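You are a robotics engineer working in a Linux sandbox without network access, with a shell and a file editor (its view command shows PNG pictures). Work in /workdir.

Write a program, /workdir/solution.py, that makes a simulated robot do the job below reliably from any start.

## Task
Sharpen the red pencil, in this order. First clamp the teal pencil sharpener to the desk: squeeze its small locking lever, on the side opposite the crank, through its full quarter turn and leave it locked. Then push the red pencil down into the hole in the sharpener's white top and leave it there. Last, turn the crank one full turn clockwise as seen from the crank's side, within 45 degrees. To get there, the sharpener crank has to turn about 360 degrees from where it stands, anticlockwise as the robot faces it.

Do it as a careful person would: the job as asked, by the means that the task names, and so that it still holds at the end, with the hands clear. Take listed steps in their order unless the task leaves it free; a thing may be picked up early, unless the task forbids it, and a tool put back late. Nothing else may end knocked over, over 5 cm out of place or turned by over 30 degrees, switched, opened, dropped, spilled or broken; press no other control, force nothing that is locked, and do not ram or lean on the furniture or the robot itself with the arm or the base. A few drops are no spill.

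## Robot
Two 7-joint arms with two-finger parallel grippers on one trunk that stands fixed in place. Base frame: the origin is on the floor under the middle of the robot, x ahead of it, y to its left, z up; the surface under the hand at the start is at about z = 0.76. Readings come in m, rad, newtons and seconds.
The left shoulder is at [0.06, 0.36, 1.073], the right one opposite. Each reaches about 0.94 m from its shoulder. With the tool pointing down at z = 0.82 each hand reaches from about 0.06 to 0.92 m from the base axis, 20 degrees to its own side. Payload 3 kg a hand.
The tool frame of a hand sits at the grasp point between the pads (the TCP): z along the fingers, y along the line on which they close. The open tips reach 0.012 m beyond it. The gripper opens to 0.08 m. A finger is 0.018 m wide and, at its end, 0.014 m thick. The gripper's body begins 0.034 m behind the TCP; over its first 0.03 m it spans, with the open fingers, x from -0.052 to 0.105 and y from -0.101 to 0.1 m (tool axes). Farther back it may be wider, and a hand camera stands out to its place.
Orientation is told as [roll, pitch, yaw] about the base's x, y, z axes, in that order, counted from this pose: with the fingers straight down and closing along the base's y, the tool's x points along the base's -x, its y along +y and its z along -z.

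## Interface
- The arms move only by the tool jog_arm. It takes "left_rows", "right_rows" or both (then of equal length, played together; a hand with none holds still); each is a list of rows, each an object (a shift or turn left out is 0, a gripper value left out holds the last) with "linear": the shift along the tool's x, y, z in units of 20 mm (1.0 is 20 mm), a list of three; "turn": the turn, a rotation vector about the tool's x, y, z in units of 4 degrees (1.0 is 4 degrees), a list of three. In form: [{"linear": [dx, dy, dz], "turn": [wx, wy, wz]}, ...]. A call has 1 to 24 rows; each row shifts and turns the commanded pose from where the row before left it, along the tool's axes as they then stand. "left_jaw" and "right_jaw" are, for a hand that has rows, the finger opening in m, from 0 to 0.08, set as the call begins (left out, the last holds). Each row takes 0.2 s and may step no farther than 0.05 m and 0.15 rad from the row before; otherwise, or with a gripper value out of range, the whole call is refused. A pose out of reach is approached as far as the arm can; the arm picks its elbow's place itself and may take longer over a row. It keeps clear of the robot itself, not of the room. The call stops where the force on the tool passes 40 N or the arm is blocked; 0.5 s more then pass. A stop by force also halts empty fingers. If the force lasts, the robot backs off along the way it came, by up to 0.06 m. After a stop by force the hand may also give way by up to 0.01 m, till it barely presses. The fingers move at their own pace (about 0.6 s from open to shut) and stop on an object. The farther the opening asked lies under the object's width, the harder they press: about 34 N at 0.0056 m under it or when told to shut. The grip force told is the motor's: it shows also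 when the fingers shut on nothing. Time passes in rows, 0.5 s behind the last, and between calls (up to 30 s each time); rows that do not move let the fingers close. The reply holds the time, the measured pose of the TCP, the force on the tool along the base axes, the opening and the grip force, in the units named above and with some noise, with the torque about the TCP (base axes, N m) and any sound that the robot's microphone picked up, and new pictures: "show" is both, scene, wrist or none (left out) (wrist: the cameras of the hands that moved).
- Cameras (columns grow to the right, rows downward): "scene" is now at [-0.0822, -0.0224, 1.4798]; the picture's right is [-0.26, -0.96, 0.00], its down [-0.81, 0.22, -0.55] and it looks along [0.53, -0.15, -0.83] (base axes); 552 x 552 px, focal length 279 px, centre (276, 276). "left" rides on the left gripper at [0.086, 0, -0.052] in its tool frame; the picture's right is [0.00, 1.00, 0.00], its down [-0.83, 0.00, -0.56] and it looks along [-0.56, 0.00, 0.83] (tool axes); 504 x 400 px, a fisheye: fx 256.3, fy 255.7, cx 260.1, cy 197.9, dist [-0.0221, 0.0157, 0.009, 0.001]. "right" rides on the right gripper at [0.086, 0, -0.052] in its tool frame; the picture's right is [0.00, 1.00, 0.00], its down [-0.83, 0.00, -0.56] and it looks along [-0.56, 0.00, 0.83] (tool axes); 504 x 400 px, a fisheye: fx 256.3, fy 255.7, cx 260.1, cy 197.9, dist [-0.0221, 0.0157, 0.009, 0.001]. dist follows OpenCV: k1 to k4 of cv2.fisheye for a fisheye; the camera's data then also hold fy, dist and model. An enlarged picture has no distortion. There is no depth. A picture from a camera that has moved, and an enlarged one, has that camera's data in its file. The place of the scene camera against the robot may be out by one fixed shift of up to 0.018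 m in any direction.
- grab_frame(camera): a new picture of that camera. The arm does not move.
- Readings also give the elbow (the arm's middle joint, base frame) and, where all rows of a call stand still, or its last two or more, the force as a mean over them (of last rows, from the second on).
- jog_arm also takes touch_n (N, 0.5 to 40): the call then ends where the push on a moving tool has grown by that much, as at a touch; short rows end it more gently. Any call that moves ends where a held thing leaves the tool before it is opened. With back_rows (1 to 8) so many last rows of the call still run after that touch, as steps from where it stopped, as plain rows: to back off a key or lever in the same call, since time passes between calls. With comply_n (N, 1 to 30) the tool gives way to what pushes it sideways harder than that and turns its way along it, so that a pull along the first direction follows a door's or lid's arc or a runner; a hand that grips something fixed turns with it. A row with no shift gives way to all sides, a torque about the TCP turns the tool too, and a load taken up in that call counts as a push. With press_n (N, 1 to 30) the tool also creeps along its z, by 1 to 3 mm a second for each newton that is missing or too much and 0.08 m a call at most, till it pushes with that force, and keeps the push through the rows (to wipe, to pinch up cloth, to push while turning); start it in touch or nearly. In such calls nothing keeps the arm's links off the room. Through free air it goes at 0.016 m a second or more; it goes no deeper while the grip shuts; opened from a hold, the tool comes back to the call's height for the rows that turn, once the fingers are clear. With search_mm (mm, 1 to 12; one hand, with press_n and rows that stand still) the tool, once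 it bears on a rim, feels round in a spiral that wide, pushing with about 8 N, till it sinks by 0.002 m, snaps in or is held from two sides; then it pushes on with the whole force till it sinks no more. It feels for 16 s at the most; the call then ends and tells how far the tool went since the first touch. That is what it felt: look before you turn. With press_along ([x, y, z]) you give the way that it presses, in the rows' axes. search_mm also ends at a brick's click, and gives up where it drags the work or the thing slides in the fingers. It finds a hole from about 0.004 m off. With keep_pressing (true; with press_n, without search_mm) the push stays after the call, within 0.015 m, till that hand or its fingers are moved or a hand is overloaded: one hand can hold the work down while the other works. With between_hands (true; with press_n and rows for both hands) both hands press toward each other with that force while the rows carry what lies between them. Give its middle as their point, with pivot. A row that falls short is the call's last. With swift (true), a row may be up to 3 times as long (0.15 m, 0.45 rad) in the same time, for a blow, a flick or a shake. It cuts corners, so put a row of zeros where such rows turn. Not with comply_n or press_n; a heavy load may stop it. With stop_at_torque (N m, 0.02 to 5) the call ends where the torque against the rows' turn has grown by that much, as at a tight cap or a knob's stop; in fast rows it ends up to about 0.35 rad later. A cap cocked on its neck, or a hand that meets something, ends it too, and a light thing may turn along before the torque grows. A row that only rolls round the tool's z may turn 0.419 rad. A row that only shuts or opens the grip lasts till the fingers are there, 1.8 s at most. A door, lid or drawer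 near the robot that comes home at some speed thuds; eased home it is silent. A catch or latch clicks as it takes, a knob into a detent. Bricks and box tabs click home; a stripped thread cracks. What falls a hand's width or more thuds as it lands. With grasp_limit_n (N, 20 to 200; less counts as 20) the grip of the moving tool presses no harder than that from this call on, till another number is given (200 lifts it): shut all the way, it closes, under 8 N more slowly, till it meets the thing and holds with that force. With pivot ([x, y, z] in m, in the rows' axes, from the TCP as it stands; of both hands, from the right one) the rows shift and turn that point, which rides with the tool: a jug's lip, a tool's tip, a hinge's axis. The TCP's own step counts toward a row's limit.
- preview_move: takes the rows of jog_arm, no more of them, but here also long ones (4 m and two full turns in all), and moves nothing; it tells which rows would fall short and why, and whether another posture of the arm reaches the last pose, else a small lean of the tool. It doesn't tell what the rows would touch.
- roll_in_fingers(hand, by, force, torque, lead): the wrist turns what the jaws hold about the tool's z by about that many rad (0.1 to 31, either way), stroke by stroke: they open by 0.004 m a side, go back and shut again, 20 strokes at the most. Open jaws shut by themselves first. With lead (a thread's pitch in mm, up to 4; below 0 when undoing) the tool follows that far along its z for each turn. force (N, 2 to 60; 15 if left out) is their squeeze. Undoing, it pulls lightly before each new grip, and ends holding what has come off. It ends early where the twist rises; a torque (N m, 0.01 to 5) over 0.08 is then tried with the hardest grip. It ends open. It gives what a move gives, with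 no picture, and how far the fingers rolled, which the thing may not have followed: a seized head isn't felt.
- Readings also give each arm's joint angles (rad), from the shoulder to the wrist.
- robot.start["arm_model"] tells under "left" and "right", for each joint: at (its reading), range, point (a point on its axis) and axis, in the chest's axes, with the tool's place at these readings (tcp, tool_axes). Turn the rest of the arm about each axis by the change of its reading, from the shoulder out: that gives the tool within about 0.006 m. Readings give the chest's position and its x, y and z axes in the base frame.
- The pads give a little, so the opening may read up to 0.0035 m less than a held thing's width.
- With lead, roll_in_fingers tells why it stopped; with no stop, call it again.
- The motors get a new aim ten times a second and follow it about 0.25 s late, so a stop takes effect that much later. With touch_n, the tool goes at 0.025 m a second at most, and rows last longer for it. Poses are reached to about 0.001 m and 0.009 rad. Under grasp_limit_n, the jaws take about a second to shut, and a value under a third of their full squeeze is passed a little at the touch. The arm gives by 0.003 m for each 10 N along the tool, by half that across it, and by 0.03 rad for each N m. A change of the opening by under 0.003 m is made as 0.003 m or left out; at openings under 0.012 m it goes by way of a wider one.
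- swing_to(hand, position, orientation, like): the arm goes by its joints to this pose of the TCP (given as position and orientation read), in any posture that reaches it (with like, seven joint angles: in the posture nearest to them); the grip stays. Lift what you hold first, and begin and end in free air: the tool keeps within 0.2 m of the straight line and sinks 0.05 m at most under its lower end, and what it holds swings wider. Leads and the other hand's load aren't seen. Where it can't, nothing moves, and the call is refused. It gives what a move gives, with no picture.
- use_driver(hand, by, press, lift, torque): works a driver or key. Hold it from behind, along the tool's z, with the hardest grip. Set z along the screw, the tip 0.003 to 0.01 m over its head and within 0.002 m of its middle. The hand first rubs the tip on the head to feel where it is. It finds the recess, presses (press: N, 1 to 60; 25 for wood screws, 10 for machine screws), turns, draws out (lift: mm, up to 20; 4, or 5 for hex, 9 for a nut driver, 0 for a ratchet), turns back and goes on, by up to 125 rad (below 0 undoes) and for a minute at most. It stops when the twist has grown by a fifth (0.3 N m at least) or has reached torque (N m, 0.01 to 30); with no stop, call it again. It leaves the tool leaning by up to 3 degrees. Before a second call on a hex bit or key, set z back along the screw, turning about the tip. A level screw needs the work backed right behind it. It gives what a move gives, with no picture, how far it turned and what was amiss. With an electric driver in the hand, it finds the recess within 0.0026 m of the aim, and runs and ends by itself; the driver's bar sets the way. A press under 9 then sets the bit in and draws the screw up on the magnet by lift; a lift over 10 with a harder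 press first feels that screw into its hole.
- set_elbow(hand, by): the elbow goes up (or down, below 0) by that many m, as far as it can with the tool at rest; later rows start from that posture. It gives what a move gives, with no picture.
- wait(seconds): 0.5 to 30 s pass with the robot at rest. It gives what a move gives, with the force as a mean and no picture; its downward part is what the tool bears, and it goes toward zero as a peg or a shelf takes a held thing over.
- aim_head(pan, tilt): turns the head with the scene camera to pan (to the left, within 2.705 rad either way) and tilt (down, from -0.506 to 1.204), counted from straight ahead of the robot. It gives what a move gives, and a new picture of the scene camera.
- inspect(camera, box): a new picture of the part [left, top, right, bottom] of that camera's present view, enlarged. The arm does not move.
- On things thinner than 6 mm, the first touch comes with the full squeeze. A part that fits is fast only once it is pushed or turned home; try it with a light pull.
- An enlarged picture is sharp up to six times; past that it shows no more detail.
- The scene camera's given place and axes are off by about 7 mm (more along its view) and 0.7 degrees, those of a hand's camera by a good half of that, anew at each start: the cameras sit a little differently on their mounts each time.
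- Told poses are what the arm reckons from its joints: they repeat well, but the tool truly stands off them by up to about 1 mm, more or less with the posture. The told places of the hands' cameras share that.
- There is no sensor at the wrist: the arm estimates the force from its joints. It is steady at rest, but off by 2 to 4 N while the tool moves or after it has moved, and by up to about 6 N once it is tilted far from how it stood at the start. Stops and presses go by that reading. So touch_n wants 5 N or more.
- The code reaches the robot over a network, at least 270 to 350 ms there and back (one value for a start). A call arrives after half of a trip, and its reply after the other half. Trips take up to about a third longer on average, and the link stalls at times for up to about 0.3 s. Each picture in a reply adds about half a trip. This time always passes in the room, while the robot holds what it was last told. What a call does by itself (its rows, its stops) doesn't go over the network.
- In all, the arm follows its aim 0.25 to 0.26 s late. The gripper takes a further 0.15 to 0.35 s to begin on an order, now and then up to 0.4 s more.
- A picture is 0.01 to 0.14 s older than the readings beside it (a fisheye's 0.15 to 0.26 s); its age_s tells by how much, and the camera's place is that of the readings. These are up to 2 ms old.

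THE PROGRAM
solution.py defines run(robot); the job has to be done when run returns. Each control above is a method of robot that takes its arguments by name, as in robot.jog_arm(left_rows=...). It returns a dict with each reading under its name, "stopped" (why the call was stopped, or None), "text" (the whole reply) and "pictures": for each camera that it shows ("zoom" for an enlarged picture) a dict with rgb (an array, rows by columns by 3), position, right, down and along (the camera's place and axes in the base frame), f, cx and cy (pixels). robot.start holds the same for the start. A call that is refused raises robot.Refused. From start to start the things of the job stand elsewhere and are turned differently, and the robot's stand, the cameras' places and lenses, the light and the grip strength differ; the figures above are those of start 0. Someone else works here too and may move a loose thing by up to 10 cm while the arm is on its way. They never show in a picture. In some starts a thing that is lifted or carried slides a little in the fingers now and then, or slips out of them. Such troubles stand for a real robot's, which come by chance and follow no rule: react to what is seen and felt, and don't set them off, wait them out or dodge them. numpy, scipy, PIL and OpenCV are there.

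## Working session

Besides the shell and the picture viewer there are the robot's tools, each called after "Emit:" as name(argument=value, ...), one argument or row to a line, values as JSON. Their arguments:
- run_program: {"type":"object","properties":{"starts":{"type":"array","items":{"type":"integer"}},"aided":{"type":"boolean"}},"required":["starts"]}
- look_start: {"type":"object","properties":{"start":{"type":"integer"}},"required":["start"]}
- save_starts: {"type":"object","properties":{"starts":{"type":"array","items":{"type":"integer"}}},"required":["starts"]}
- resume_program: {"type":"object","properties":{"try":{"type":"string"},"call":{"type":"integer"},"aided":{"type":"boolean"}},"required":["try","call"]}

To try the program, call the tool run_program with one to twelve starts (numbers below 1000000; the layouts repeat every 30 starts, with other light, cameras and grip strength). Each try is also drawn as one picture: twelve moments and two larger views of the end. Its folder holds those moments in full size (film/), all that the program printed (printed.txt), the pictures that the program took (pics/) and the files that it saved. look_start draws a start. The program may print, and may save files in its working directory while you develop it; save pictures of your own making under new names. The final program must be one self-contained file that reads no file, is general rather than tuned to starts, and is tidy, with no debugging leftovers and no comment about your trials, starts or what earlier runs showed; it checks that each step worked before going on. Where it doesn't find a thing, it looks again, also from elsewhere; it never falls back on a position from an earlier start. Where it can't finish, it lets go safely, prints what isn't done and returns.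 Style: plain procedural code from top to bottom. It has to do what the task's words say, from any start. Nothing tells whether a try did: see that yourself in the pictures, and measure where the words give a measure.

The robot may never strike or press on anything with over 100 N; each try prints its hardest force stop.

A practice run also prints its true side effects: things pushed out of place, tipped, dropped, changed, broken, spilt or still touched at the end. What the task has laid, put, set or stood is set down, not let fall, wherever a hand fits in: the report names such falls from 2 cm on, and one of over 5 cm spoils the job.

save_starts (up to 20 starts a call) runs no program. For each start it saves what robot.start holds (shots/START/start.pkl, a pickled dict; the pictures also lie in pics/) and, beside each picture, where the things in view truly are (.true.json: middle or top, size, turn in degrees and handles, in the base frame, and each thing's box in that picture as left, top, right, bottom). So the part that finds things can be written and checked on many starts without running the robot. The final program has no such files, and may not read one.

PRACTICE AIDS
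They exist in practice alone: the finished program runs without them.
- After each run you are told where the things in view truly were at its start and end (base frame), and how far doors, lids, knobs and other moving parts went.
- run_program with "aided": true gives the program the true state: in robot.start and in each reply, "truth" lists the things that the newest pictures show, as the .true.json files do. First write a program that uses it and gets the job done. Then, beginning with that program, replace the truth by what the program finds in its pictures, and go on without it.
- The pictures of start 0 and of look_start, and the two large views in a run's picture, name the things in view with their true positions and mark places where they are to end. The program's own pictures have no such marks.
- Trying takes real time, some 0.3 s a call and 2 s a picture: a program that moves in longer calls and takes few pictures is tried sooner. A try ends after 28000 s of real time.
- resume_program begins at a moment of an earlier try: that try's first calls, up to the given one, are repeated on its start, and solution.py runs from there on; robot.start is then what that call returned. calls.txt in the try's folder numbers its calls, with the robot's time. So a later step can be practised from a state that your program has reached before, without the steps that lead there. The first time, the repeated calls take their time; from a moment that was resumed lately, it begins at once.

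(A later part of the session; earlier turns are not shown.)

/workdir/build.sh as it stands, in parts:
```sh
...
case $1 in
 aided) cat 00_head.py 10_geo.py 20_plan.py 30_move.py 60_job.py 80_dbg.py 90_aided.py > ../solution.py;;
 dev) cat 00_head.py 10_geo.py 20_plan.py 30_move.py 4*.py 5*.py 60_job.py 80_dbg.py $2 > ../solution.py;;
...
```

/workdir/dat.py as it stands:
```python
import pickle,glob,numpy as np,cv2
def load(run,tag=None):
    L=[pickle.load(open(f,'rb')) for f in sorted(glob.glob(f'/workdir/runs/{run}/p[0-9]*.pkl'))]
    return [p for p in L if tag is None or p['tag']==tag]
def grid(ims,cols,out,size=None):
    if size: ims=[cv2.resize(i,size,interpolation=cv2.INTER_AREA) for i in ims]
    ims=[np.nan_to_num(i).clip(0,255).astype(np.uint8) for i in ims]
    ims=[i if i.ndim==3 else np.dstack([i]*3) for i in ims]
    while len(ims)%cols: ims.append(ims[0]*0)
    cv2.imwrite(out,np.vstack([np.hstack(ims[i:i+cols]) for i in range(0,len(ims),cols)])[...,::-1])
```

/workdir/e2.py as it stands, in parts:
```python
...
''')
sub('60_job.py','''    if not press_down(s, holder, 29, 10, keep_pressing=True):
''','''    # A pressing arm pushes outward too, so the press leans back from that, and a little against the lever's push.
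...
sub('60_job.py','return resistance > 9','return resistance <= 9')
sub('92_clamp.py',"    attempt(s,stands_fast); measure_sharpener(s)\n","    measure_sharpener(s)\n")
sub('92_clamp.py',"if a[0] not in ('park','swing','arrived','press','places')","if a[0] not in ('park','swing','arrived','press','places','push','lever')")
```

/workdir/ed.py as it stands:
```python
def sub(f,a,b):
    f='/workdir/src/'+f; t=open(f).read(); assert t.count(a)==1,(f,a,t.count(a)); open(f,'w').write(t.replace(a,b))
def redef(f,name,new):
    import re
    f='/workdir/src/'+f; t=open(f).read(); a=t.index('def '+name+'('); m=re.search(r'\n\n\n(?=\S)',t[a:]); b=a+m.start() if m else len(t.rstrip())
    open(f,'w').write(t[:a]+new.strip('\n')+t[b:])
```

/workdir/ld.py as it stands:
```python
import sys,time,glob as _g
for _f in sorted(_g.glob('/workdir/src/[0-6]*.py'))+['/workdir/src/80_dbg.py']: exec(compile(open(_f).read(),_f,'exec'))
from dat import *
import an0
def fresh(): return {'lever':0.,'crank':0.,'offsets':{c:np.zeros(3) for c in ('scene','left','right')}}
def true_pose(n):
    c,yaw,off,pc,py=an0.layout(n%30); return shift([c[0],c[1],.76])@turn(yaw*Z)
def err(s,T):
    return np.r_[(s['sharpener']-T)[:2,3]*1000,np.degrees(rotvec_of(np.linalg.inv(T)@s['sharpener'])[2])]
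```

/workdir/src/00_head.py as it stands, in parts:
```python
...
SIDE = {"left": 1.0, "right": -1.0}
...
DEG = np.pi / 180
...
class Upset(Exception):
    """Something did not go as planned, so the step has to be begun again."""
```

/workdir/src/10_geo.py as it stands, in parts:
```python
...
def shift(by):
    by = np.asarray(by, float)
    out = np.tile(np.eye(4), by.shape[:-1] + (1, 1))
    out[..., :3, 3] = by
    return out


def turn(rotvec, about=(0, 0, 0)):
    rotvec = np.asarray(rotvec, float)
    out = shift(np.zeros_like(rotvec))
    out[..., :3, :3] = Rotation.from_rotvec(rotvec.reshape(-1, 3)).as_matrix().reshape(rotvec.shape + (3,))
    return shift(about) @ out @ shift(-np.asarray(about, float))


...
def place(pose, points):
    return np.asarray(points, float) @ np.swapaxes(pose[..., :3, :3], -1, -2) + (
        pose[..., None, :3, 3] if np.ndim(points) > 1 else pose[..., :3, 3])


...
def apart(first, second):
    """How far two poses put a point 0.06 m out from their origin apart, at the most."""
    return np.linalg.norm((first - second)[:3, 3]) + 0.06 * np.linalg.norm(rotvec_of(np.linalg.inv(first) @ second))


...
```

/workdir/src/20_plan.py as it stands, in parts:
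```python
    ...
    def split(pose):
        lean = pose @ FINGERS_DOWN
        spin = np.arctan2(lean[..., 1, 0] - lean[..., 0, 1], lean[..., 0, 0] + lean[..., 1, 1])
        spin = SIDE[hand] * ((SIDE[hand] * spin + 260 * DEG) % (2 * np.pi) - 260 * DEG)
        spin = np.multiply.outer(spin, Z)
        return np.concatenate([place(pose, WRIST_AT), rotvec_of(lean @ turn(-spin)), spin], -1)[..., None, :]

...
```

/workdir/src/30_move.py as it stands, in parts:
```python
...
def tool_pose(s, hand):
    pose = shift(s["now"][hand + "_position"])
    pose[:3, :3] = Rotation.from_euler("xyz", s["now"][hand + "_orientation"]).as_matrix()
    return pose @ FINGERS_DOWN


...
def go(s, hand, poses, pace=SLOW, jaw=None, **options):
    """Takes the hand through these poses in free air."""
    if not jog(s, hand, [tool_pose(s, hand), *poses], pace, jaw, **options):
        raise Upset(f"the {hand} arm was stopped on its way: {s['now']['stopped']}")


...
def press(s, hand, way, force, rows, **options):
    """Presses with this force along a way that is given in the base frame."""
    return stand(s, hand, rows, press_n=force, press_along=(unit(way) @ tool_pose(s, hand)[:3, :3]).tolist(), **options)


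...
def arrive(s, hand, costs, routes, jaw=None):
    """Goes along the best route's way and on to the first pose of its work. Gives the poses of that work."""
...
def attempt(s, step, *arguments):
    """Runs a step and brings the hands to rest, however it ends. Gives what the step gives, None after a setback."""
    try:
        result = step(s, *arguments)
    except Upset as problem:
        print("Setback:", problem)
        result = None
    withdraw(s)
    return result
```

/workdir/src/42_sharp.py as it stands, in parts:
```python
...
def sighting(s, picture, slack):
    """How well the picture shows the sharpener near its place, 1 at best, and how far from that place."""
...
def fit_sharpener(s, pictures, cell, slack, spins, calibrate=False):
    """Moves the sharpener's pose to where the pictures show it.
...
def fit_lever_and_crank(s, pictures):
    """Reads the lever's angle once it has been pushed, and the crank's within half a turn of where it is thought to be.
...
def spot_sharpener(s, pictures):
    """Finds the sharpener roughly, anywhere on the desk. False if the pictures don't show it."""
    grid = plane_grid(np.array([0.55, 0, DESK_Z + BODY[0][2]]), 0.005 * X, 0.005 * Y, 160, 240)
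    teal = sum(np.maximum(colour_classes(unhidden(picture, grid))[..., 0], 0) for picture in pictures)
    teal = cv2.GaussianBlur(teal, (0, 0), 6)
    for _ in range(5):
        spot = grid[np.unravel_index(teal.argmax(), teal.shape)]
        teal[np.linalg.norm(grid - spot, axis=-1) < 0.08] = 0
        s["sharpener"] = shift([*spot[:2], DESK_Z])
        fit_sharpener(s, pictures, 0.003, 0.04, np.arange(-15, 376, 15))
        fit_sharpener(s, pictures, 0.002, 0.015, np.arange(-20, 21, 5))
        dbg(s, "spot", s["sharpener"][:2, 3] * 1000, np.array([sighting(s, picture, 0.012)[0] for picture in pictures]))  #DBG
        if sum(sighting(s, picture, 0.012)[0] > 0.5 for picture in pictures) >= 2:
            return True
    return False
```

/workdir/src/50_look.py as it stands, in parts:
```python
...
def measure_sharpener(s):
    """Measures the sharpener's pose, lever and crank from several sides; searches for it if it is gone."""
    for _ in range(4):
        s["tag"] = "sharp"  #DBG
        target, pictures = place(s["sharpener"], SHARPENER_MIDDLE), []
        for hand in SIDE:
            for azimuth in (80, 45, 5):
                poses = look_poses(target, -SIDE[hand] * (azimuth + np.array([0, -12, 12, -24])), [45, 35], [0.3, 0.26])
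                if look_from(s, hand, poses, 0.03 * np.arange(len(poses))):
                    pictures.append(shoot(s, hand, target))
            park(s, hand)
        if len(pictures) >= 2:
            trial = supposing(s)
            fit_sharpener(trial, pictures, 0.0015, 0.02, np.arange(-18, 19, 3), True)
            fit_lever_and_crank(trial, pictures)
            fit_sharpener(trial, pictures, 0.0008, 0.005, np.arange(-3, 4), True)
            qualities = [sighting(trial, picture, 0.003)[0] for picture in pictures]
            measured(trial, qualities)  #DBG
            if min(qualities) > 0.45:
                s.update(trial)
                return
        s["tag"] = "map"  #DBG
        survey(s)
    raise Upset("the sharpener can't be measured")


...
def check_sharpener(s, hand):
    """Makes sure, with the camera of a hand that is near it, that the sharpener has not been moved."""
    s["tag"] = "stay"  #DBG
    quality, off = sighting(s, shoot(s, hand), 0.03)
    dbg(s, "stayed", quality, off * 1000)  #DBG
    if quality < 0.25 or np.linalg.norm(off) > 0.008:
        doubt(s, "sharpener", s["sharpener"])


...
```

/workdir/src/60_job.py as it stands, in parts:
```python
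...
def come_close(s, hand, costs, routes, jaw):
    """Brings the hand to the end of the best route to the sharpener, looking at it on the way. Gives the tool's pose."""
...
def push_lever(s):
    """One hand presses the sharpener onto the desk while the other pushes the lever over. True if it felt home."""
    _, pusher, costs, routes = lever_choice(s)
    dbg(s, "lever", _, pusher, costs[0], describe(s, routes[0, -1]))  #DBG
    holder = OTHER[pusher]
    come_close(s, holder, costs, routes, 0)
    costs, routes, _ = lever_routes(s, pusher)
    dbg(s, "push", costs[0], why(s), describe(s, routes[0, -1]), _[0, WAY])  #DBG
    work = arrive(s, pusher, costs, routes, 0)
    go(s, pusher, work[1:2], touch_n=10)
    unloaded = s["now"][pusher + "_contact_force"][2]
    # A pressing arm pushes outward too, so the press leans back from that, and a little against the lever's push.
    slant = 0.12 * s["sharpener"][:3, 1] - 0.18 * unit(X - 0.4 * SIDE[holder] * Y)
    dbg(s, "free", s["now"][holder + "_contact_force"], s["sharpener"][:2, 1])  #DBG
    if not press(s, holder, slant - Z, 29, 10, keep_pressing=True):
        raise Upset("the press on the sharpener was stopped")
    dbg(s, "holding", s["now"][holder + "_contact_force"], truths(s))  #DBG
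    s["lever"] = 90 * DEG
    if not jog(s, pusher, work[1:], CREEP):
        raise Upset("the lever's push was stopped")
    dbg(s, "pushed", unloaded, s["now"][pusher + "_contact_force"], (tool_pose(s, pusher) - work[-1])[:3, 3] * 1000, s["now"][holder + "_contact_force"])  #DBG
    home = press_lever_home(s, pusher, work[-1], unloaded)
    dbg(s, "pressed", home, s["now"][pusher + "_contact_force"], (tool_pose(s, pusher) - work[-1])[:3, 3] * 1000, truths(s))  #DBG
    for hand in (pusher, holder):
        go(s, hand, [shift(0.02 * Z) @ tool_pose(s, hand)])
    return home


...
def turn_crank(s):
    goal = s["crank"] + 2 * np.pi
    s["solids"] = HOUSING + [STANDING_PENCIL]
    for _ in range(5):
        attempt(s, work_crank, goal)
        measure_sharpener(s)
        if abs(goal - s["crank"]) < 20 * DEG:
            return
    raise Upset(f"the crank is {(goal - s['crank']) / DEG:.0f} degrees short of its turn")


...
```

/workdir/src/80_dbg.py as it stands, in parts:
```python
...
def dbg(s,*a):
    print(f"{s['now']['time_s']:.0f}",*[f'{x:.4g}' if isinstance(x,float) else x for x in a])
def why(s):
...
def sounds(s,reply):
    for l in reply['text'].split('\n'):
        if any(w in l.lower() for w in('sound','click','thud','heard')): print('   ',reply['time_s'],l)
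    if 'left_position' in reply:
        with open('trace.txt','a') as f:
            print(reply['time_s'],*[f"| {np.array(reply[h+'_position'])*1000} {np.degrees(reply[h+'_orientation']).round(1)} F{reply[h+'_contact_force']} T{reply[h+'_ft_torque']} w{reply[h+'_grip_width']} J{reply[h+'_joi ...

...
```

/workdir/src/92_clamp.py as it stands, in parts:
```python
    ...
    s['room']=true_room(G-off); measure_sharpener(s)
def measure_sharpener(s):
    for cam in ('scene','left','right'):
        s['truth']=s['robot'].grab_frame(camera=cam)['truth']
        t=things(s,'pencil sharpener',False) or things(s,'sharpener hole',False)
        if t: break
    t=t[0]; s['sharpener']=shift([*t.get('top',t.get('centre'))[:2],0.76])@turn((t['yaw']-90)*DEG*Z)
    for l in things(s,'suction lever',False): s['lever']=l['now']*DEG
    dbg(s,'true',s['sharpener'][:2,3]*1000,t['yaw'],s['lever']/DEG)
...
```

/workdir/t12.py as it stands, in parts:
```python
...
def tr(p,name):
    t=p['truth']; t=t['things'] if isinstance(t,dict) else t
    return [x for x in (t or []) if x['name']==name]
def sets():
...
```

```bash
cd /workdir && cat > t13.py <<'EOF'
from ld import *
import pickle,multiprocessing as mp
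S=pickle.load(open('v/sets.pkl','rb'))
if len(sys.argv)>1: exec(open(sys.argv[1]).read())
def one(k):
    r,g,T,lv,cr=S[k]; rng=np.random.default_rng(k)
    s=fresh(); s['sharpener']=shift([*rng.normal(0,.005,2),0])@T@turn(rng.normal(0,5)*DEG*Z); s['lever']=0 if (lv or 0)<0.1 else 90*DEG; s['crank']=(cr or 0)+rng.normal(0,.3)
    fit_sharpener(s,g,0.0015,0.02,np.arange(-18,19,3),True); fit_lever_and_crank(s,g); fit_sharpener(s,g,0.0008,0.005,np.arange(-3,4),True)
    q=np.array([sighting(s,p,0.003)[0] for p in g])
    return np.r_[err(s,T),(s['lever']-(lv if lv is not None else np.nan))/DEG,(s['crank']-(cr if cr is not None else np.nan))/DEG,q.min(),np.median(q)]
if __name__=='__main__':
    idx=[k for k in range(len(S)) if not(S[k][0]=='017_start14' and k>1)]
    with mp.Pool(2) as p: R=np.array(p.map(one,idx,1))
    print('rms',np.sqrt(np.nanmean(R[:,:5]**2,0)),'max',np.nanmax(np.abs(R[:,:5]),0),'q',np.percentile(R[:,5],[0,10,50]),np.percentile(R[:,6],[0,10,50]))
    for k,r in zip(idx,R):
        if r[5]<.5 or abs(r[2])>1.5 or np.abs(r[:2]).max()>1.5 or abs(r[3])>5 or abs(r[4])>5: print(k,S[k][0],r)
EOF
cat > v/c1.py <<'EOF'
def colour_classes(colours):
    """For each pixel how teal, white and black it is, from -1 to 1; 0 where it isn't seen."""
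    red, green, blue = np.moveaxis(colours, -1, 0)
    bright = colours.max(-1) + 10
    teal = np.minimum.reduce([(green - red - 12) / bright - 0.08, (green - blue) / bright + 0.16,
                              (blue - green) / bright + 0.32, (green - red - 18) / 120]) / 0.1
    white = np.minimum((0.31 - np.ptp(colours, axis=-1) / bright) / 0.08, (bright - 115) / 30)
    black = np.minimum.reduce([(120 - bright) / 25, (blue - red + 22) / 10, -teal])
    return np.nan_to_num(np.clip(np.stack([teal, np.minimum(white, 0.6 - teal), black], -1), -1, 1)).astype(np.float32)
EOF
export OMP_NUM_THREADS=1 OPENBLAS_NUM_THREADS=1; time python t13.py; time python t13.py v/c1.py
```

```text
rms [0.62 0.56 2.65 3.63 6.84] max [ 1.62  1.47  8.23 12.65 19.25] q [0.33 0.52 0.71] [0.47 0.59 0.77]
1 017_start14 [ -0.06   0.1    4.69   0.   -11.96   0.7    0.76]
9 017_start2 [ 0.34  0.25 -1.3  -9.6   5.57  0.79  0.83]
15 017_start4 [-0.    0.2   0.63 -2.98 -5.31  0.74  0.77]
17 018_start1 [  1.62  -0.94   5.53   0.   -13.63   0.52   0.59]
18 018_start1 [  0.9   -1.11   4.73   0.   -11.6    0.51   0.58]
19 018_start1 [ 1.51 -0.6   2.5  -8.49 -7.29  0.57  0.61]
21 018_start14 [-0.54  1.47 -7.32  0.   15.85  0.63  0.72]
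22 018_start14 [ 0.87  0.13  2.21  1.24 -5.71  0.72  0.77]
24 018_start14 [ 0.62  0.32  0.92  5.62 -2.15  0.69  0.74]
26 018_start2 [ 1.01  0.05 -4.76 -8.47 12.28  0.75  0.81]
31 018_start8 [ 1.06  0.71  1.51 -5.13 -6.57  0.63  0.69]
32 024_start103 [ 0.04 -0.12 -2.87  0.    7.14  0.63  0.69]
33 024_start103 [ 0.32 -0.32 -1.61  0.    3.16  0.59  0.67]
34 024_start103 [-0.09 -0.47 -3.67  9.84  7.55  0.59  0.65]
35 024_start103 [-0.18 -0.41 -3.83  6.64  8.64  0.56  0.62]
38 024_start111 [-0.55 -0.76 -1.59  0.    5.64  0.75  0.8 ]
39 024_start111 [ 0.12 -0.76  3.01 -5.41 -8.26  0.75  0.8 ]
40 024_start111 [ 0.89  0.27 -2.5   4.89  5.52  0.72  0.77]
41 024_start117 [ 0.18 -0.06 -0.45  0.    6.03  0.8   0.86]
42 024_start117 [ 0.3   0.37 -0.73  0.    5.5   0.78  0.82]
44 024_start117 [ 0.16 -0.11 -0.14 -1.08  5.64  0.78  0.81]
45 024_start117 [-0.08 -0.45 -0.35 -1.34  6.11  0.75  0.78]
50 024_start91 [  1.12  -0.89   5.54   0.   -12.13   0.45   0.55]
51 024_start91 [-0.43 -0.88 -5.99  0.   14.95  0.35  0.49]
52 024_start91 [ 0.32 -0.97 -0.27  0.   -0.65  0.39  0.52]
53 024_start91 [ 0.6  -1.26  3.33  0.   -9.34  0.37  0.49]
54 024_start91 [-0.85 -0.99 -8.23  0.   19.25  0.33  0.47]
56 024_start93 [ 0.22  0.19 -0.51 -5.27  1.83  0.75  0.83]
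58 024_start95 [  0.15  -0.3    4.64   0.   -11.34   0.63   0.67]
59 024_start95 [-0.23  0.    0.32 -5.46 -0.69  0.67  0.7 ]
60 024_start95 [  0.13  -0.24   3.84 -12.65  -9.89   0.6    0.65]
65 024_start96 [-0.99 -0.38  1.11  5.43 -6.02  0.68  0.77]
rms [0.62 0.56 2.65 3.63 6.84] max [ 1.62  1.47  8.23 12.65 19.25] q [0.33 0.52 0.71] [0.47 0.59 0.77]
1 017_start14 [ -0.06   0.1    4.69   0.   -11.96   0.7    0.76]
9 017_start2 [ 0.34  0.25 -1.3  -9.6   5.57  0.79  0.83]
15 017_start4 [-0.    0.2   0.63 -2.98 -5.31  0.74  0.77]
17 018_start1 [  1.62  -0.94   5.53   0.   -13.63   0.52   0.59]
18 018_start1 [  0.9   -1.11   4.73   0.   -11.6    0.51   0.58]
19 018_start1 [ 1.51 -0.6   2.5  -8.49 -7.29  0.57  0.61]
21 018_start14 [-0.54  1.47 -7.32  0.   15.85  0.63  0.72]
22 018_start14 [ 0.87  0.13  2.21  1.24 -5.71  0.72  0.77]
24 018_start14 [ 0.62  0.32  0.92  5.62 -2.15  0.69  0.74]
26 018_start2 [ 1.01  0.05 -4.76 -8.47 12.28  0.75  0.81]
31 018_start8 [ 1.06  0.71  1.51 -5.13 -6.57  0.63  0.69]
32 024_start103 [ 0.04 -0.12 -2.87  0.    7.14  0.63  0.69]
33 024_start103 [ 0.32 -0.32 -1.61  0.    3.16  0.59  0.67]
34 024_start103 [-0.09 -0.47 -3.67  9.84  7.55  0.59  0.65]
35 024_start103 [-0.18 -0.41 -3.83  6.64  8.64  0.56  0.62]
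38 024_start111 [-0.55 -0.76 -1.59  0.    5.64  0.75  0.8 ]
39 024_start111 [ 0.12 -0.76  3.01 -5.41 -8.26  0.75  0.8 ]
40 024_start111 [ 0.89  0.27 -2.5   4.89  5.52  0.72  0.77]
41 024_start117 [ 0.18 -0.06 -0.45  0.    6.03  0.8   0.86]
42 024_start117 [ 0.3   0.37 -0.73  0.    5.5   0.78  0.82]
44 024_start117 [ 0.16 -0.11 -0.14 -1.08  5.64  0.78  0.81]
45 024_start117 [-0.08 -0.45 -0.35 -1.34  6.11  0.75  0.78]
50 024_start91 [  1.12  -0.89   5.54   0.   -12.13   0.45   0.55]
51 024_start91 [-0.43 -0.88 -5.99  0.   14.95  0.35  0.49]
52 024_start91 [ 0.32 -0.97 -0.27  0.   -0.65  0.39  0.52]
53 024_start91 [ 0.6  -1.26  3.33  0.   -9.34  0.37  0.49]
54 024_start91 [-0.85 -0.99 -8.23  0.   19.25  0.33  0.47]
56 024_start93 [ 0.22  0.19 -0.51 -5.27  1.83  0.75  0.83]
58 024_start95 [  0.15  -0.3    4.64   0.   -11.34   0.63   0.67]
59 024_start95 [-0.23  0.    0.32 -5.46 -0.69  0.67  0.7 ]
60 024_start95 [  0.13  -0.24   3.84 -12.65  -9.89   0.6    0.65]
65 024_start96 [-0.99 -0.38  1.11  5.43 -6.02  0.68  0.77]
real	2m17.992s
user	4m20.980s
sys	0m7.963s

real	2m9.299s
user	4m6.991s
sys	0m7.320s
```

```bash
cd /workdir && sed -i 's/if len(sys.argv)>1: exec(open(sys.argv\[1\]).read())/import ld\nif len(sys.argv)>1: exec(open(sys.argv[1]).read(),ld.__dict__)/; s/rng.normal(0,.3)/rng.normal(0,.03)/; s/abs(r\[3\])>5 or abs(r\[4\])>5/abs(r[3])>7 or abs(r[4])>7/' t13.py
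export OMP_NUM_THREADS=1 OPENBLAS_NUM_THREADS=1; time python t13.py; time python t13.py v/c1.py
```

```text
rms [0.5  0.52 0.63 2.26 1.78] max [ 1.29  1.19  1.86 10.    4.28] q [0.38 0.56 0.72] [0.51 0.62 0.78]
22 018_start14 [ 0.47  0.44 -0.18  8.32  0.25  0.73  0.78]
24 018_start14 [ 0.49  0.38  0.15 10.   -0.4   0.69  0.74]
34 024_start103 [ 0.18 -0.57 -1.86  1.89  3.24  0.6   0.67]
50 024_start91 [ 0.34 -0.49  0.82  0.   -0.57  0.48  0.59]
51 024_start91 [ 0.26 -1.05 -1.3   0.    2.32  0.39  0.52]
52 024_start91 [ 0.27 -0.97 -0.6   0.    0.23  0.39  0.52]
53 024_start91 [ 0.32 -1.19 -0.6   0.    0.46  0.39  0.52]
54 024_start91 [ 0.25 -1.13 -1.16  0.    2.21  0.38  0.51]
rms [0.51 0.53 0.58 2.46 1.79] max [ 1.38  1.08  1.47 10.    4.58] q [0.57 0.68 0.76] [0.62 0.72 0.84]
23 018_start14 [ 0.83  0.18  1.21 10.   -3.01  0.76  0.84]
24 018_start14 [ 0.55  0.44  0.2  10.   -0.54  0.73  0.81]
real	2m5.156s
user	3m59.519s
sys	0m7.531s

real	2m19.219s
user	4m25.519s
sys	0m7.852s
```

```bash
cd /workdir && python - <<'EOF'
from ed import *
redef('42_sharp.py','colour_classes',open('v/c1.py').read())
sub('50_look.py','''def measure_sharpener(s):
    """Measures the sharpener's pose, lever and crank from several sides; searches for it if it is gone."""
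''','''def measure_sharpener(s, loose=True):
    """Measures the sharpener's pose, lever and crank from several sides; searches for it if it is gone."""
''')
sub('50_look.py','''            fit_sharpener(trial, pictures, 0.0015, 0.02, np.arange(-18, 19, 3), True)
            fit_lever_and_crank(trial, pictures)
            fit_sharpener(trial, pictures, 0.0008, 0.005, np.arange(-3, 4), True)
''','''            fit_sharpener(trial, pictures, 0.003, 0.04, loose * np.arange(-180, 181, 12))
            fit_sharpener(trial, pictures, 0.0015, 0.015, loose * np.arange(-12, 13, 3), True)
            fit_lever_and_crank(trial, pictures)
            fit_sharpener(trial, pictures, 0.0008, 0.005, loose * np.arange(-3, 4), True)
''')
sub('60_job.py','''        attempt(s, work_crank, goal)
        measure_sharpener(s)''','''        attempt(s, work_crank, goal)
        measure_sharpener(s, loose=False)''')
sub('92_clamp.py','def measure_sharpener(s):','def measure_sharpener(s,loose=True):')
EOF
cat > t14.py <<'EOF'
from ld import *
import pickle,multiprocessing as mp
S=pickle.load(open('v/sets.pkl','rb'))
def one(a):
    k,d=a; r,g,T,lv,cr=S[k]; rng=np.random.default_rng(k+int(d*1e4))
    s=fresh(); s['sharpener']=shift(d*place(turn(rng.uniform(0,7)*Z),X))@T@turn(rng.uniform(0,7)*Z); s['lever']=0 if (lv or 0)<0.1 else 90*DEG; s['crank']=(cr or 0)+rng.normal(0,.03)
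    fit_sharpener(s,g,0.003,0.04,np.arange(-180,181,12));fit_sharpener(s,g,0.0015,0.015,np.arange(-12,13,3),True); fit_lever_and_crank(s,g); fit_sharpener(s,g,0.0008,0.005,np.arange(-3,4),True)
    q=np.array([sighting(s,p,0.003)[0] for p in g])
    return np.r_[err(s,T),(s['lever']-(lv if lv is not None else np.nan))/DEG,(s['crank']-(cr if cr is not None else np.nan))/DEG,q.min(),np.median(q),np.abs([s['offsets'][h] for h in SIDE]).max()*1000]
if __name__=='__main__':
    idx=[k for k in range(len(S)) if not(S[k][0]=='017_start14' and k>1)]
    A=[(k,d) for i,k in enumerate(idx) for d in ([.015,.06],[.035,.08],[.05,.1])[i%3]]
    with mp.Pool(2) as p: R=np.array(p.map(one,A,1))
    ok=(np.abs(R[:,:3])<2.5).all(1)
    print('ok',ok.sum(),'of',len(R),'max',np.nanmax(np.abs(R[ok]),0),'min',R[ok,5:7].min(0))
    for a,r,o in zip(A,R,ok):
        if not o: print(a,S[a[0]][0],r)
EOF
export OMP_NUM_THREADS=1 OPENBLAS_NUM_THREADS=1; time timeout 575 python t14.py
```

```text
ok 79 of 120 max [ 1.28  1.08  1.88 10.    4.51  0.85  0.89  5.64] min [0.57 0.61]
(1, 0.08) 017_start14 [ -1.41   1.16  35.37   0.   -56.33   0.4    0.51   4.88]
(8, 0.1) 017_start2 [ 12.09  28.24 152.67   0.   124.26  -0.37  -0.07 140.88]
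(10, 0.08) 017_start29 [ -16.33    4.5  -113.06    0.    107.05    0.02    0.3     6.65]
(11, 0.1) 017_start29 [-20.45  45.32 -73.7    0.     5.83  -0.44  -0.06  13.72]
(13, 0.08) 017_start29 [  -0.02   18.74  -95.46   10.   -177.39   -0.43    0.04  165.29]
(14, 0.1) 017_start4 [-152.11   11.78  174.4     0.    -50.06   -0.8    -0.33   36.59]
(16, 0.08) 017_start4 [   1.82   -5.08 -178.76  -32.01  130.75    0.37    0.46    5.33]
(17, 0.1) 018_start1 [18.71 -4.2   2.72  0.   -6.27 -0.05  0.42  7.54]
(19, 0.08) 018_start1 [ -0.35  22.59  53.35 -21.87 -65.94  -0.03   0.07  13.41]
(20, 0.1) 018_start14 [-63.25 -63.09 -43.74   0.   -44.43  -0.89  -0.68 109.1 ]
(22, 0.08) 018_start14 [-14.75  -0.67 -80.89 -24.16  13.43  -0.05   0.26   5.93]
(23, 0.1) 018_start14 [-97.45 119.89  68.61 -95.   125.35  -0.89  -0.39  18.69]
(25, 0.08) 018_start2 [  2.29  14.82 149.72   0.   125.08   0.17   0.34   5.91]
(26, 0.1) 018_start2 [  11.01   23.74  149.34 -100.     -8.03   -0.19    0.14   18.59]
(28, 0.08) 018_start8 [   2.02   -1.47  -91.56    0.   -183.07    0.47    0.5     5.41]
(29, 0.1) 018_start8 [  13.85    3.41 -109.52    0.    138.38    0.04    0.35   10.42]
(31, 0.08) 018_start8 [ 1.3  -6.03 -4.63  5.95  1.15  0.53  0.64  4.18]
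(32, 0.1) 024_start103 [17.24  3.17 -3.27  0.    4.56  0.07  0.36 13.97]
(34, 0.08) 024_start103 [-9.57  1.21 -4.52 -9.48  4.51  0.18  0.62  7.15]
(35, 0.1) 024_start103 [-70.55 152.23  47.29 -95.   145.19  -0.89  -0.43  15.26]
(36, 0.06) 024_start111 [ -0.79   0.35 -10.85   0.    19.81   0.65   0.77   4.55]
(37, 0.08) 024_start111 [   0.21  -13.51 -168.87    0.     32.78    0.25    0.4     8.5 ]
(38, 0.1) 024_start111 [-62.13 147.71  49.36   0.    82.91  -0.7   -0.53  25.38]
(40, 0.08) 024_start111 [ 2.85 -1.36  1.32  1.34 -4.13  0.76  0.81  2.25]
(41, 0.1) 024_start117 [  19.44    2.11 -135.91    0.    122.17    0.1     0.31    9.53]
(43, 0.08) 024_start117 [   1.71   -1.45  -80.26    0.   -160.47    0.49    0.58    3.4 ]
(44, 0.1) 024_start117 [  20.99    1.86  -97.75    1.33 -186.24   -0.07    0.25    6.59]
(46, 0.08) 024_start90 [  0.93  -0.43 155.54   0.    -6.83   0.37   0.58   3.25]
(47, 0.1) 024_start90 [ -77.3  -130.06  110.95    0.    -33.53   -0.94   -0.19   47.91]
(49, 0.08) 024_start90 [   7.38  -79.08 -114.01   10.      3.04   -0.59   -0.31   53.25]
(50, 0.1) 024_start91 [-153.65  -42.05  -26.69    0.   -176.15   -0.88   -0.82   21.63]
(52, 0.08) 024_start91 [   2.14   -3.07 -141.05    0.    104.48    0.25    0.36    4.87]
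(53, 0.1) 024_start91 [  15.71   -4.48  -72.2     0.   -164.46    0.14    0.28   10.41]
(55, 0.08) 024_start93 [  0.27  -0.57 175.72   0.   151.37   0.53   0.62   4.06]
(56, 0.1) 024_start93 [  13.87   -1.33  131.38 -100.     -1.62   -0.      0.42    9.41]
(58, 0.08) 024_start95 [ 2.6  -2.14  0.83  0.   -1.38  0.7   0.73  2.9 ]
(59, 0.1) 024_start95 [-148.85  -29.35 -118.63  -16.27 -105.8    -0.69   -0.48   51.92]
(61, 0.08) 024_start96 [ -1.02  -0.42 121.53   0.   -12.65   0.42   0.59   3.68]
(62, 0.1) 024_start96 [  -5.41  -58.36 -159.35    0.    -78.89   -0.41   -0.29   16.89]
(64, 0.08) 024_start96 [  3.66  57.81 127.52 -90.54   7.73  -0.56  -0.21  61.69]
(65, 0.1) 024_start96 [ 14.63  -3.63 152.15 -27.77  -3.76  -0.22   0.1  107.15]
real	5m1.570s
user	9m34.386s
sys	0m15.635s
```

```bash
cd /workdir && python - <<'EOF'
from ed import *
sub('50_look.py','''            if min(qualities) > 0.45:
''','''            moved = np.linalg.norm((trial["sharpener"] - s["sharpener"])[:3, 3])
            if moved < 0.03 and min(qualities) > 0.2 and np.median(qualities) > 0.45:
''')
EOF
cat > t15.py <<'EOF'
from ld import *
import ld,os,pickle,multiprocessing as mp
from t12 import tr
def one(r):
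    L=load(r); M=[p for p in L if p['tag']=='map'][:18]; out=r+'\n'
    log=[]; ld.dbg=lambda s,*a: log.append(a)
    n=int(r.split('start')[1]); T=true_pose(n)
    s=fresh(); ok=spot_sharpener(s,M[2::3]); out+=f'  spot {ok} {err(s,T)} '+' '.join(str(a[2]) for a in log)+'\n'
    # wrong spots
    Q=[];H=[]; last=None
    for k,g in itertools.groupby(L,lambda p:p['tag']):
        g=list(g)
        if k=='sharp':
            t=[x for p in g for x in tr(p,'sharpener hole')+tr(p,'pencil sharpener')]
            s=fresh(); s['sharpener']=shift([*t[0].get('top',t[0].get('centre'))[:2],.76])@turn((t[0]['yaw']-90)*DEG*Z)
            lv=[x['now'] for p in g for x in tr(p,'suction lever')]; s['lever']=lv[0]*DEG
            fit_sharpener(s,g,0.0015,0.015,np.arange(-3,4,3),True)
        if k=='stay':
            for p in g:
                q,off=sighting(s,p,0.03); w=[sighting(dict(s,sharpener=shift(d*place(turn(a*Z),X))@s['sharpener']),p,0.03) for d in (.02,.06,.1) for a in (0,2,4)]
                Q.append(f'{q:.2f}/{np.linalg.norm(off)*1000:.0f}[{max([a for a,b in w if np.linalg.norm(b)<.008]+[-1]):.2f}]')
        if k=='hole':
            for p in g: q,off=sighting(s,p,0.04 if p['camera']=='scene' else 0.01); H.append(f"{p['camera'][0]}{q:.2f}")
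    print(out+'  stay '+' '.join(Q)+'\n  hole '+' '.join(H),flush=True)
if __name__=='__main__':
    R=[os.path.basename(d) for d in sorted(glob.glob('runs/01[78]*')+glob.glob('runs/024*'))]
    with mp.Pool(2) as p: p.map(one,R,1)
EOF
export OMP_NUM_THREADS=1 OPENBLAS_NUM_THREADS=1; time timeout 575 python t15.py
```

```text
017_start2
  spot True [ 4.9   5.4  -0.19] [0.82 0.75 0.78 0.   0.8  0.84]
  stay 0.69/4[-1.00] 0.60/3[-1.00]
  hole s0.86 r0.88 r0.92 s0.86 l0.87 l0.84 s0.86 l0.87 l0.84 s0.86 r0.89 r0.92 s0.86 l0.87 l0.84 s0.86 r0.88 r0.92 s0.86 l0.87 l0.84 s0.86 l0.87 l0.84 s0.86 r0.88 r0.92 s0.86 l0.88 l0.84
017_start14
  spot True [2.88 3.1  0.09] [0.79 0.77 0.78 0.15 0.81 0.87]
  stay 0.74/2[-1.00] 0.75/2[-1.00] 0.75/2[-1.00] 0.75/3[-1.00] 0.75/3[-1.00] 0.74/2[-1.00] 0.74/3[-1.00] 0.74/2[-1.00]
  hole 
017_start29
  spot True [-0.28  0.55  0.33] [ 0.81  0.85  0.83 -0.07  0.79  0.84]
  stay 0.88/1[-1.00] 0.89/1[-1.00] 0.86/3[-1.00] 0.81/4[-1.00]
  hole s0.85 l0.89 l0.88 s0.81 r0.90 s0.80 s0.81 s0.79 s0.79
017_start4
  spot True [ 3.58  1.01 -0.16] [0.78 0.79 0.77 0.   0.75 0.74]
  stay 0.68/3[-1.00] 0.53/2[-1.00]
  hole s0.79 r0.74 s0.79 s0.76 s0.74 l0.78
018_start1
  spot True [ 3.76 -0.62  0.71] [ 0.35 -0.51 -0.54 -0.46 -0.55 -0.54] [-0.39  0.56  0.67  0.69  0.76  0.7 ]
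  stay 0.68/2[-1.00] 0.64/2[-1.00] 0.79/0[-1.00] 0.79/1[-1.00] 0.79/1[-1.00] 0.78/1[-1.00]
  hole 
018_start14
  spot True [2.47 3.39 0.07] [0.78 0.77 0.77 0.14 0.81 0.87]
  stay 0.74/2[-1.00] 0.72/2[-1.00] 0.88/2[-1.00] 0.88/1[-1.00] 0.87/2[-1.00] 0.87/2[-1.00]
  hole s0.84 s0.84 s0.81 s0.80
018_start2
  spot True [ 1.26  3.98 -0.09] [0.82 0.75 0.79 0.   0.79 0.84]
  stay 0.70/3[-1.00] 0.66/3[-1.00]
  hole s0.86 l0.87 l0.84 s0.86 l0.87 l0.84 s0.86 s0.86 s0.84 s0.82
018_start8
  spot True [ 2.88  0.01 -1.2 ] [0.37 0.68 0.67 0.84 0.64 0.7 ]
  stay 0.74/2[-1.00] 0.77/2[-1.00] 0.80/1[-1.00] 0.71/1[-1.00]
  hole s0.73 s0.73 s0.73 s0.73
024_start103
  spot True [-0.66  2.46 -0.45] [0.58 0.63 0.72 0.65 0.7  0.69]
  stay 0.81/1[-1.00] 0.82/0[-1.00] 0.77/2[-1.00] 0.76/3[-1.00]
  hole s0.73 s0.73 s0.74 s0.73
024_start111
  spot True [-0.27 -2.73 -0.89] [0.81 0.75 0.8  0.   0.78 0.78]
  stay 0.88/2[-1.00] 0.90/1[-1.00] 0.83/2[-1.00] 0.83/2[-1.00] 0.83/2[-1.00] 0.83/2[-1.00]
  hole s0.78 l0.84 l0.78 s0.77 s0.75 s0.74 s0.68
024_start117
  spot True [-3.63  1.36 -0.31] [0.83 0.82 0.86 0.57 0.73 0.78]
  stay 0.90/1[-1.00] 0.88/1[-1.00] 0.86/4[-1.00] 0.74/4[-1.00] 0.84/3[-1.00] 0.73/4[-1.00]
  hole s0.73 s0.73 s0.78 s0.77
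024_start90
  spot True [-1.2  -1.73 -0.49] [-0.2   0.76  0.81  0.87  0.77  0.86]
  stay 0.86/1[-1.00] 0.88/2[-1.00] 0.80/2[-1.00] 0.76/1[-1.00]
  hole s0.73 r0.81 r0.82 s0.75 s0.74 s0.71 s0.71
024_start91
  spot True [-1.25 -1.63  1.08] [-0.32  0.54  0.62  0.74  0.75  0.67]
  stay 0.71/1[-1.00] 0.71/1[-1.00]
  hole 
024_start93
  spot True [ 3.36 -0.32 -0.49] [0.6  0.71 0.83 0.63 0.77 0.77]
  stay 0.78/3[-1.00] 0.73/3[-1.00]
  hole s0.79 s0.77 s0.78 s0.76
024_start95
  spot True [ 1.48 -5.99 -0.35] [ 0.39 -0.48 -0.4  -0.4  -0.44 -0.4 ] [0.74 0.69 0.73 0.11 0.74 0.7 ]
  stay 0.73/2[-1.00] 0.72/2[-1.00]
  hole s0.76 s0.76 s0.76 s0.73
024_start96
  spot True [-0.97  1.13  0.16] [ 0.82  0.8   0.84 -0.32  0.82  0.79]
  stay 0.79/3[-1.00] 0.78/3[-1.00] 0.62/3[-1.00] 0.34/3[-1.00] 0.54/3[-1.00] 0.34/3[-1.00]
  hole s0.87 s0.89 s0.85 s0.84
real	0m45.525s
user	1m12.468s
sys	0m4.183s
```

```bash
cd /workdir && python - <<'EOF'
from ed import *
sub('50_look.py','if quality < 0.25 or','if quality < 0.15 or')
sub('42_sharp.py','[0] > 0.5 for picture in pictures) >= 2','[0] > 0.45 for picture in pictures) >= 2')
sub('60_job.py','''    come_close(s, holder, costs, routes, 0)
''','''    poised = come_close(s, holder, costs, routes, 0)
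''')
sub('60_job.py','''    work = arrive(s, pusher, costs, routes, 0)
    go(s, pusher, work[1:2], touch_n=10)
''','''    work = arrive(s, pusher, costs, routes, 0)
    check_sharpener(s, pusher)
    go(s, pusher, work[1:2], touch_n=10)
''')
sub('60_job.py','''    if not press(s, holder, slant - Z, 29, 10, keep_pressing=True):
        raise Upset("the press on the sharpener was stopped")
''','''    if not press(s, holder, slant - Z, 29, 10, keep_pressing=True) or apart(tool_pose(s, holder), poised) > 0.015:
        raise Upset("the fingers did not come to bear on the sharpener's top")
''')
sub('60_job.py','''    dbg(s, "holding", ''','''    dbg(s, "holding", apart(tool_pose(s, holder), poised), ''')
sub('80_dbg.py','''    print(f"{s['now']['time_s']:.0f}",*[f'{x:.4g}' if isinstance(x,float) else x for x in a])''','''    with open('dbg.txt','a') as f: print(f"{s['now']['time_s']:.0f}",*[f'{x:.4g}' if isinstance(x,float) else x for x in a],file=f)''')
sub('80_dbg.py',"print('   ',reply['time_s'],l)","dbg(s,'SOUND',l)")
sub('30_move.py','''        print("Setback:", problem)
''','''        print("Setback:", problem)
        dbg(s, "SETBACK", problem)  #DBG
''')
EOF
./build.sh dev
```

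```text
1404 ../solution.py
```

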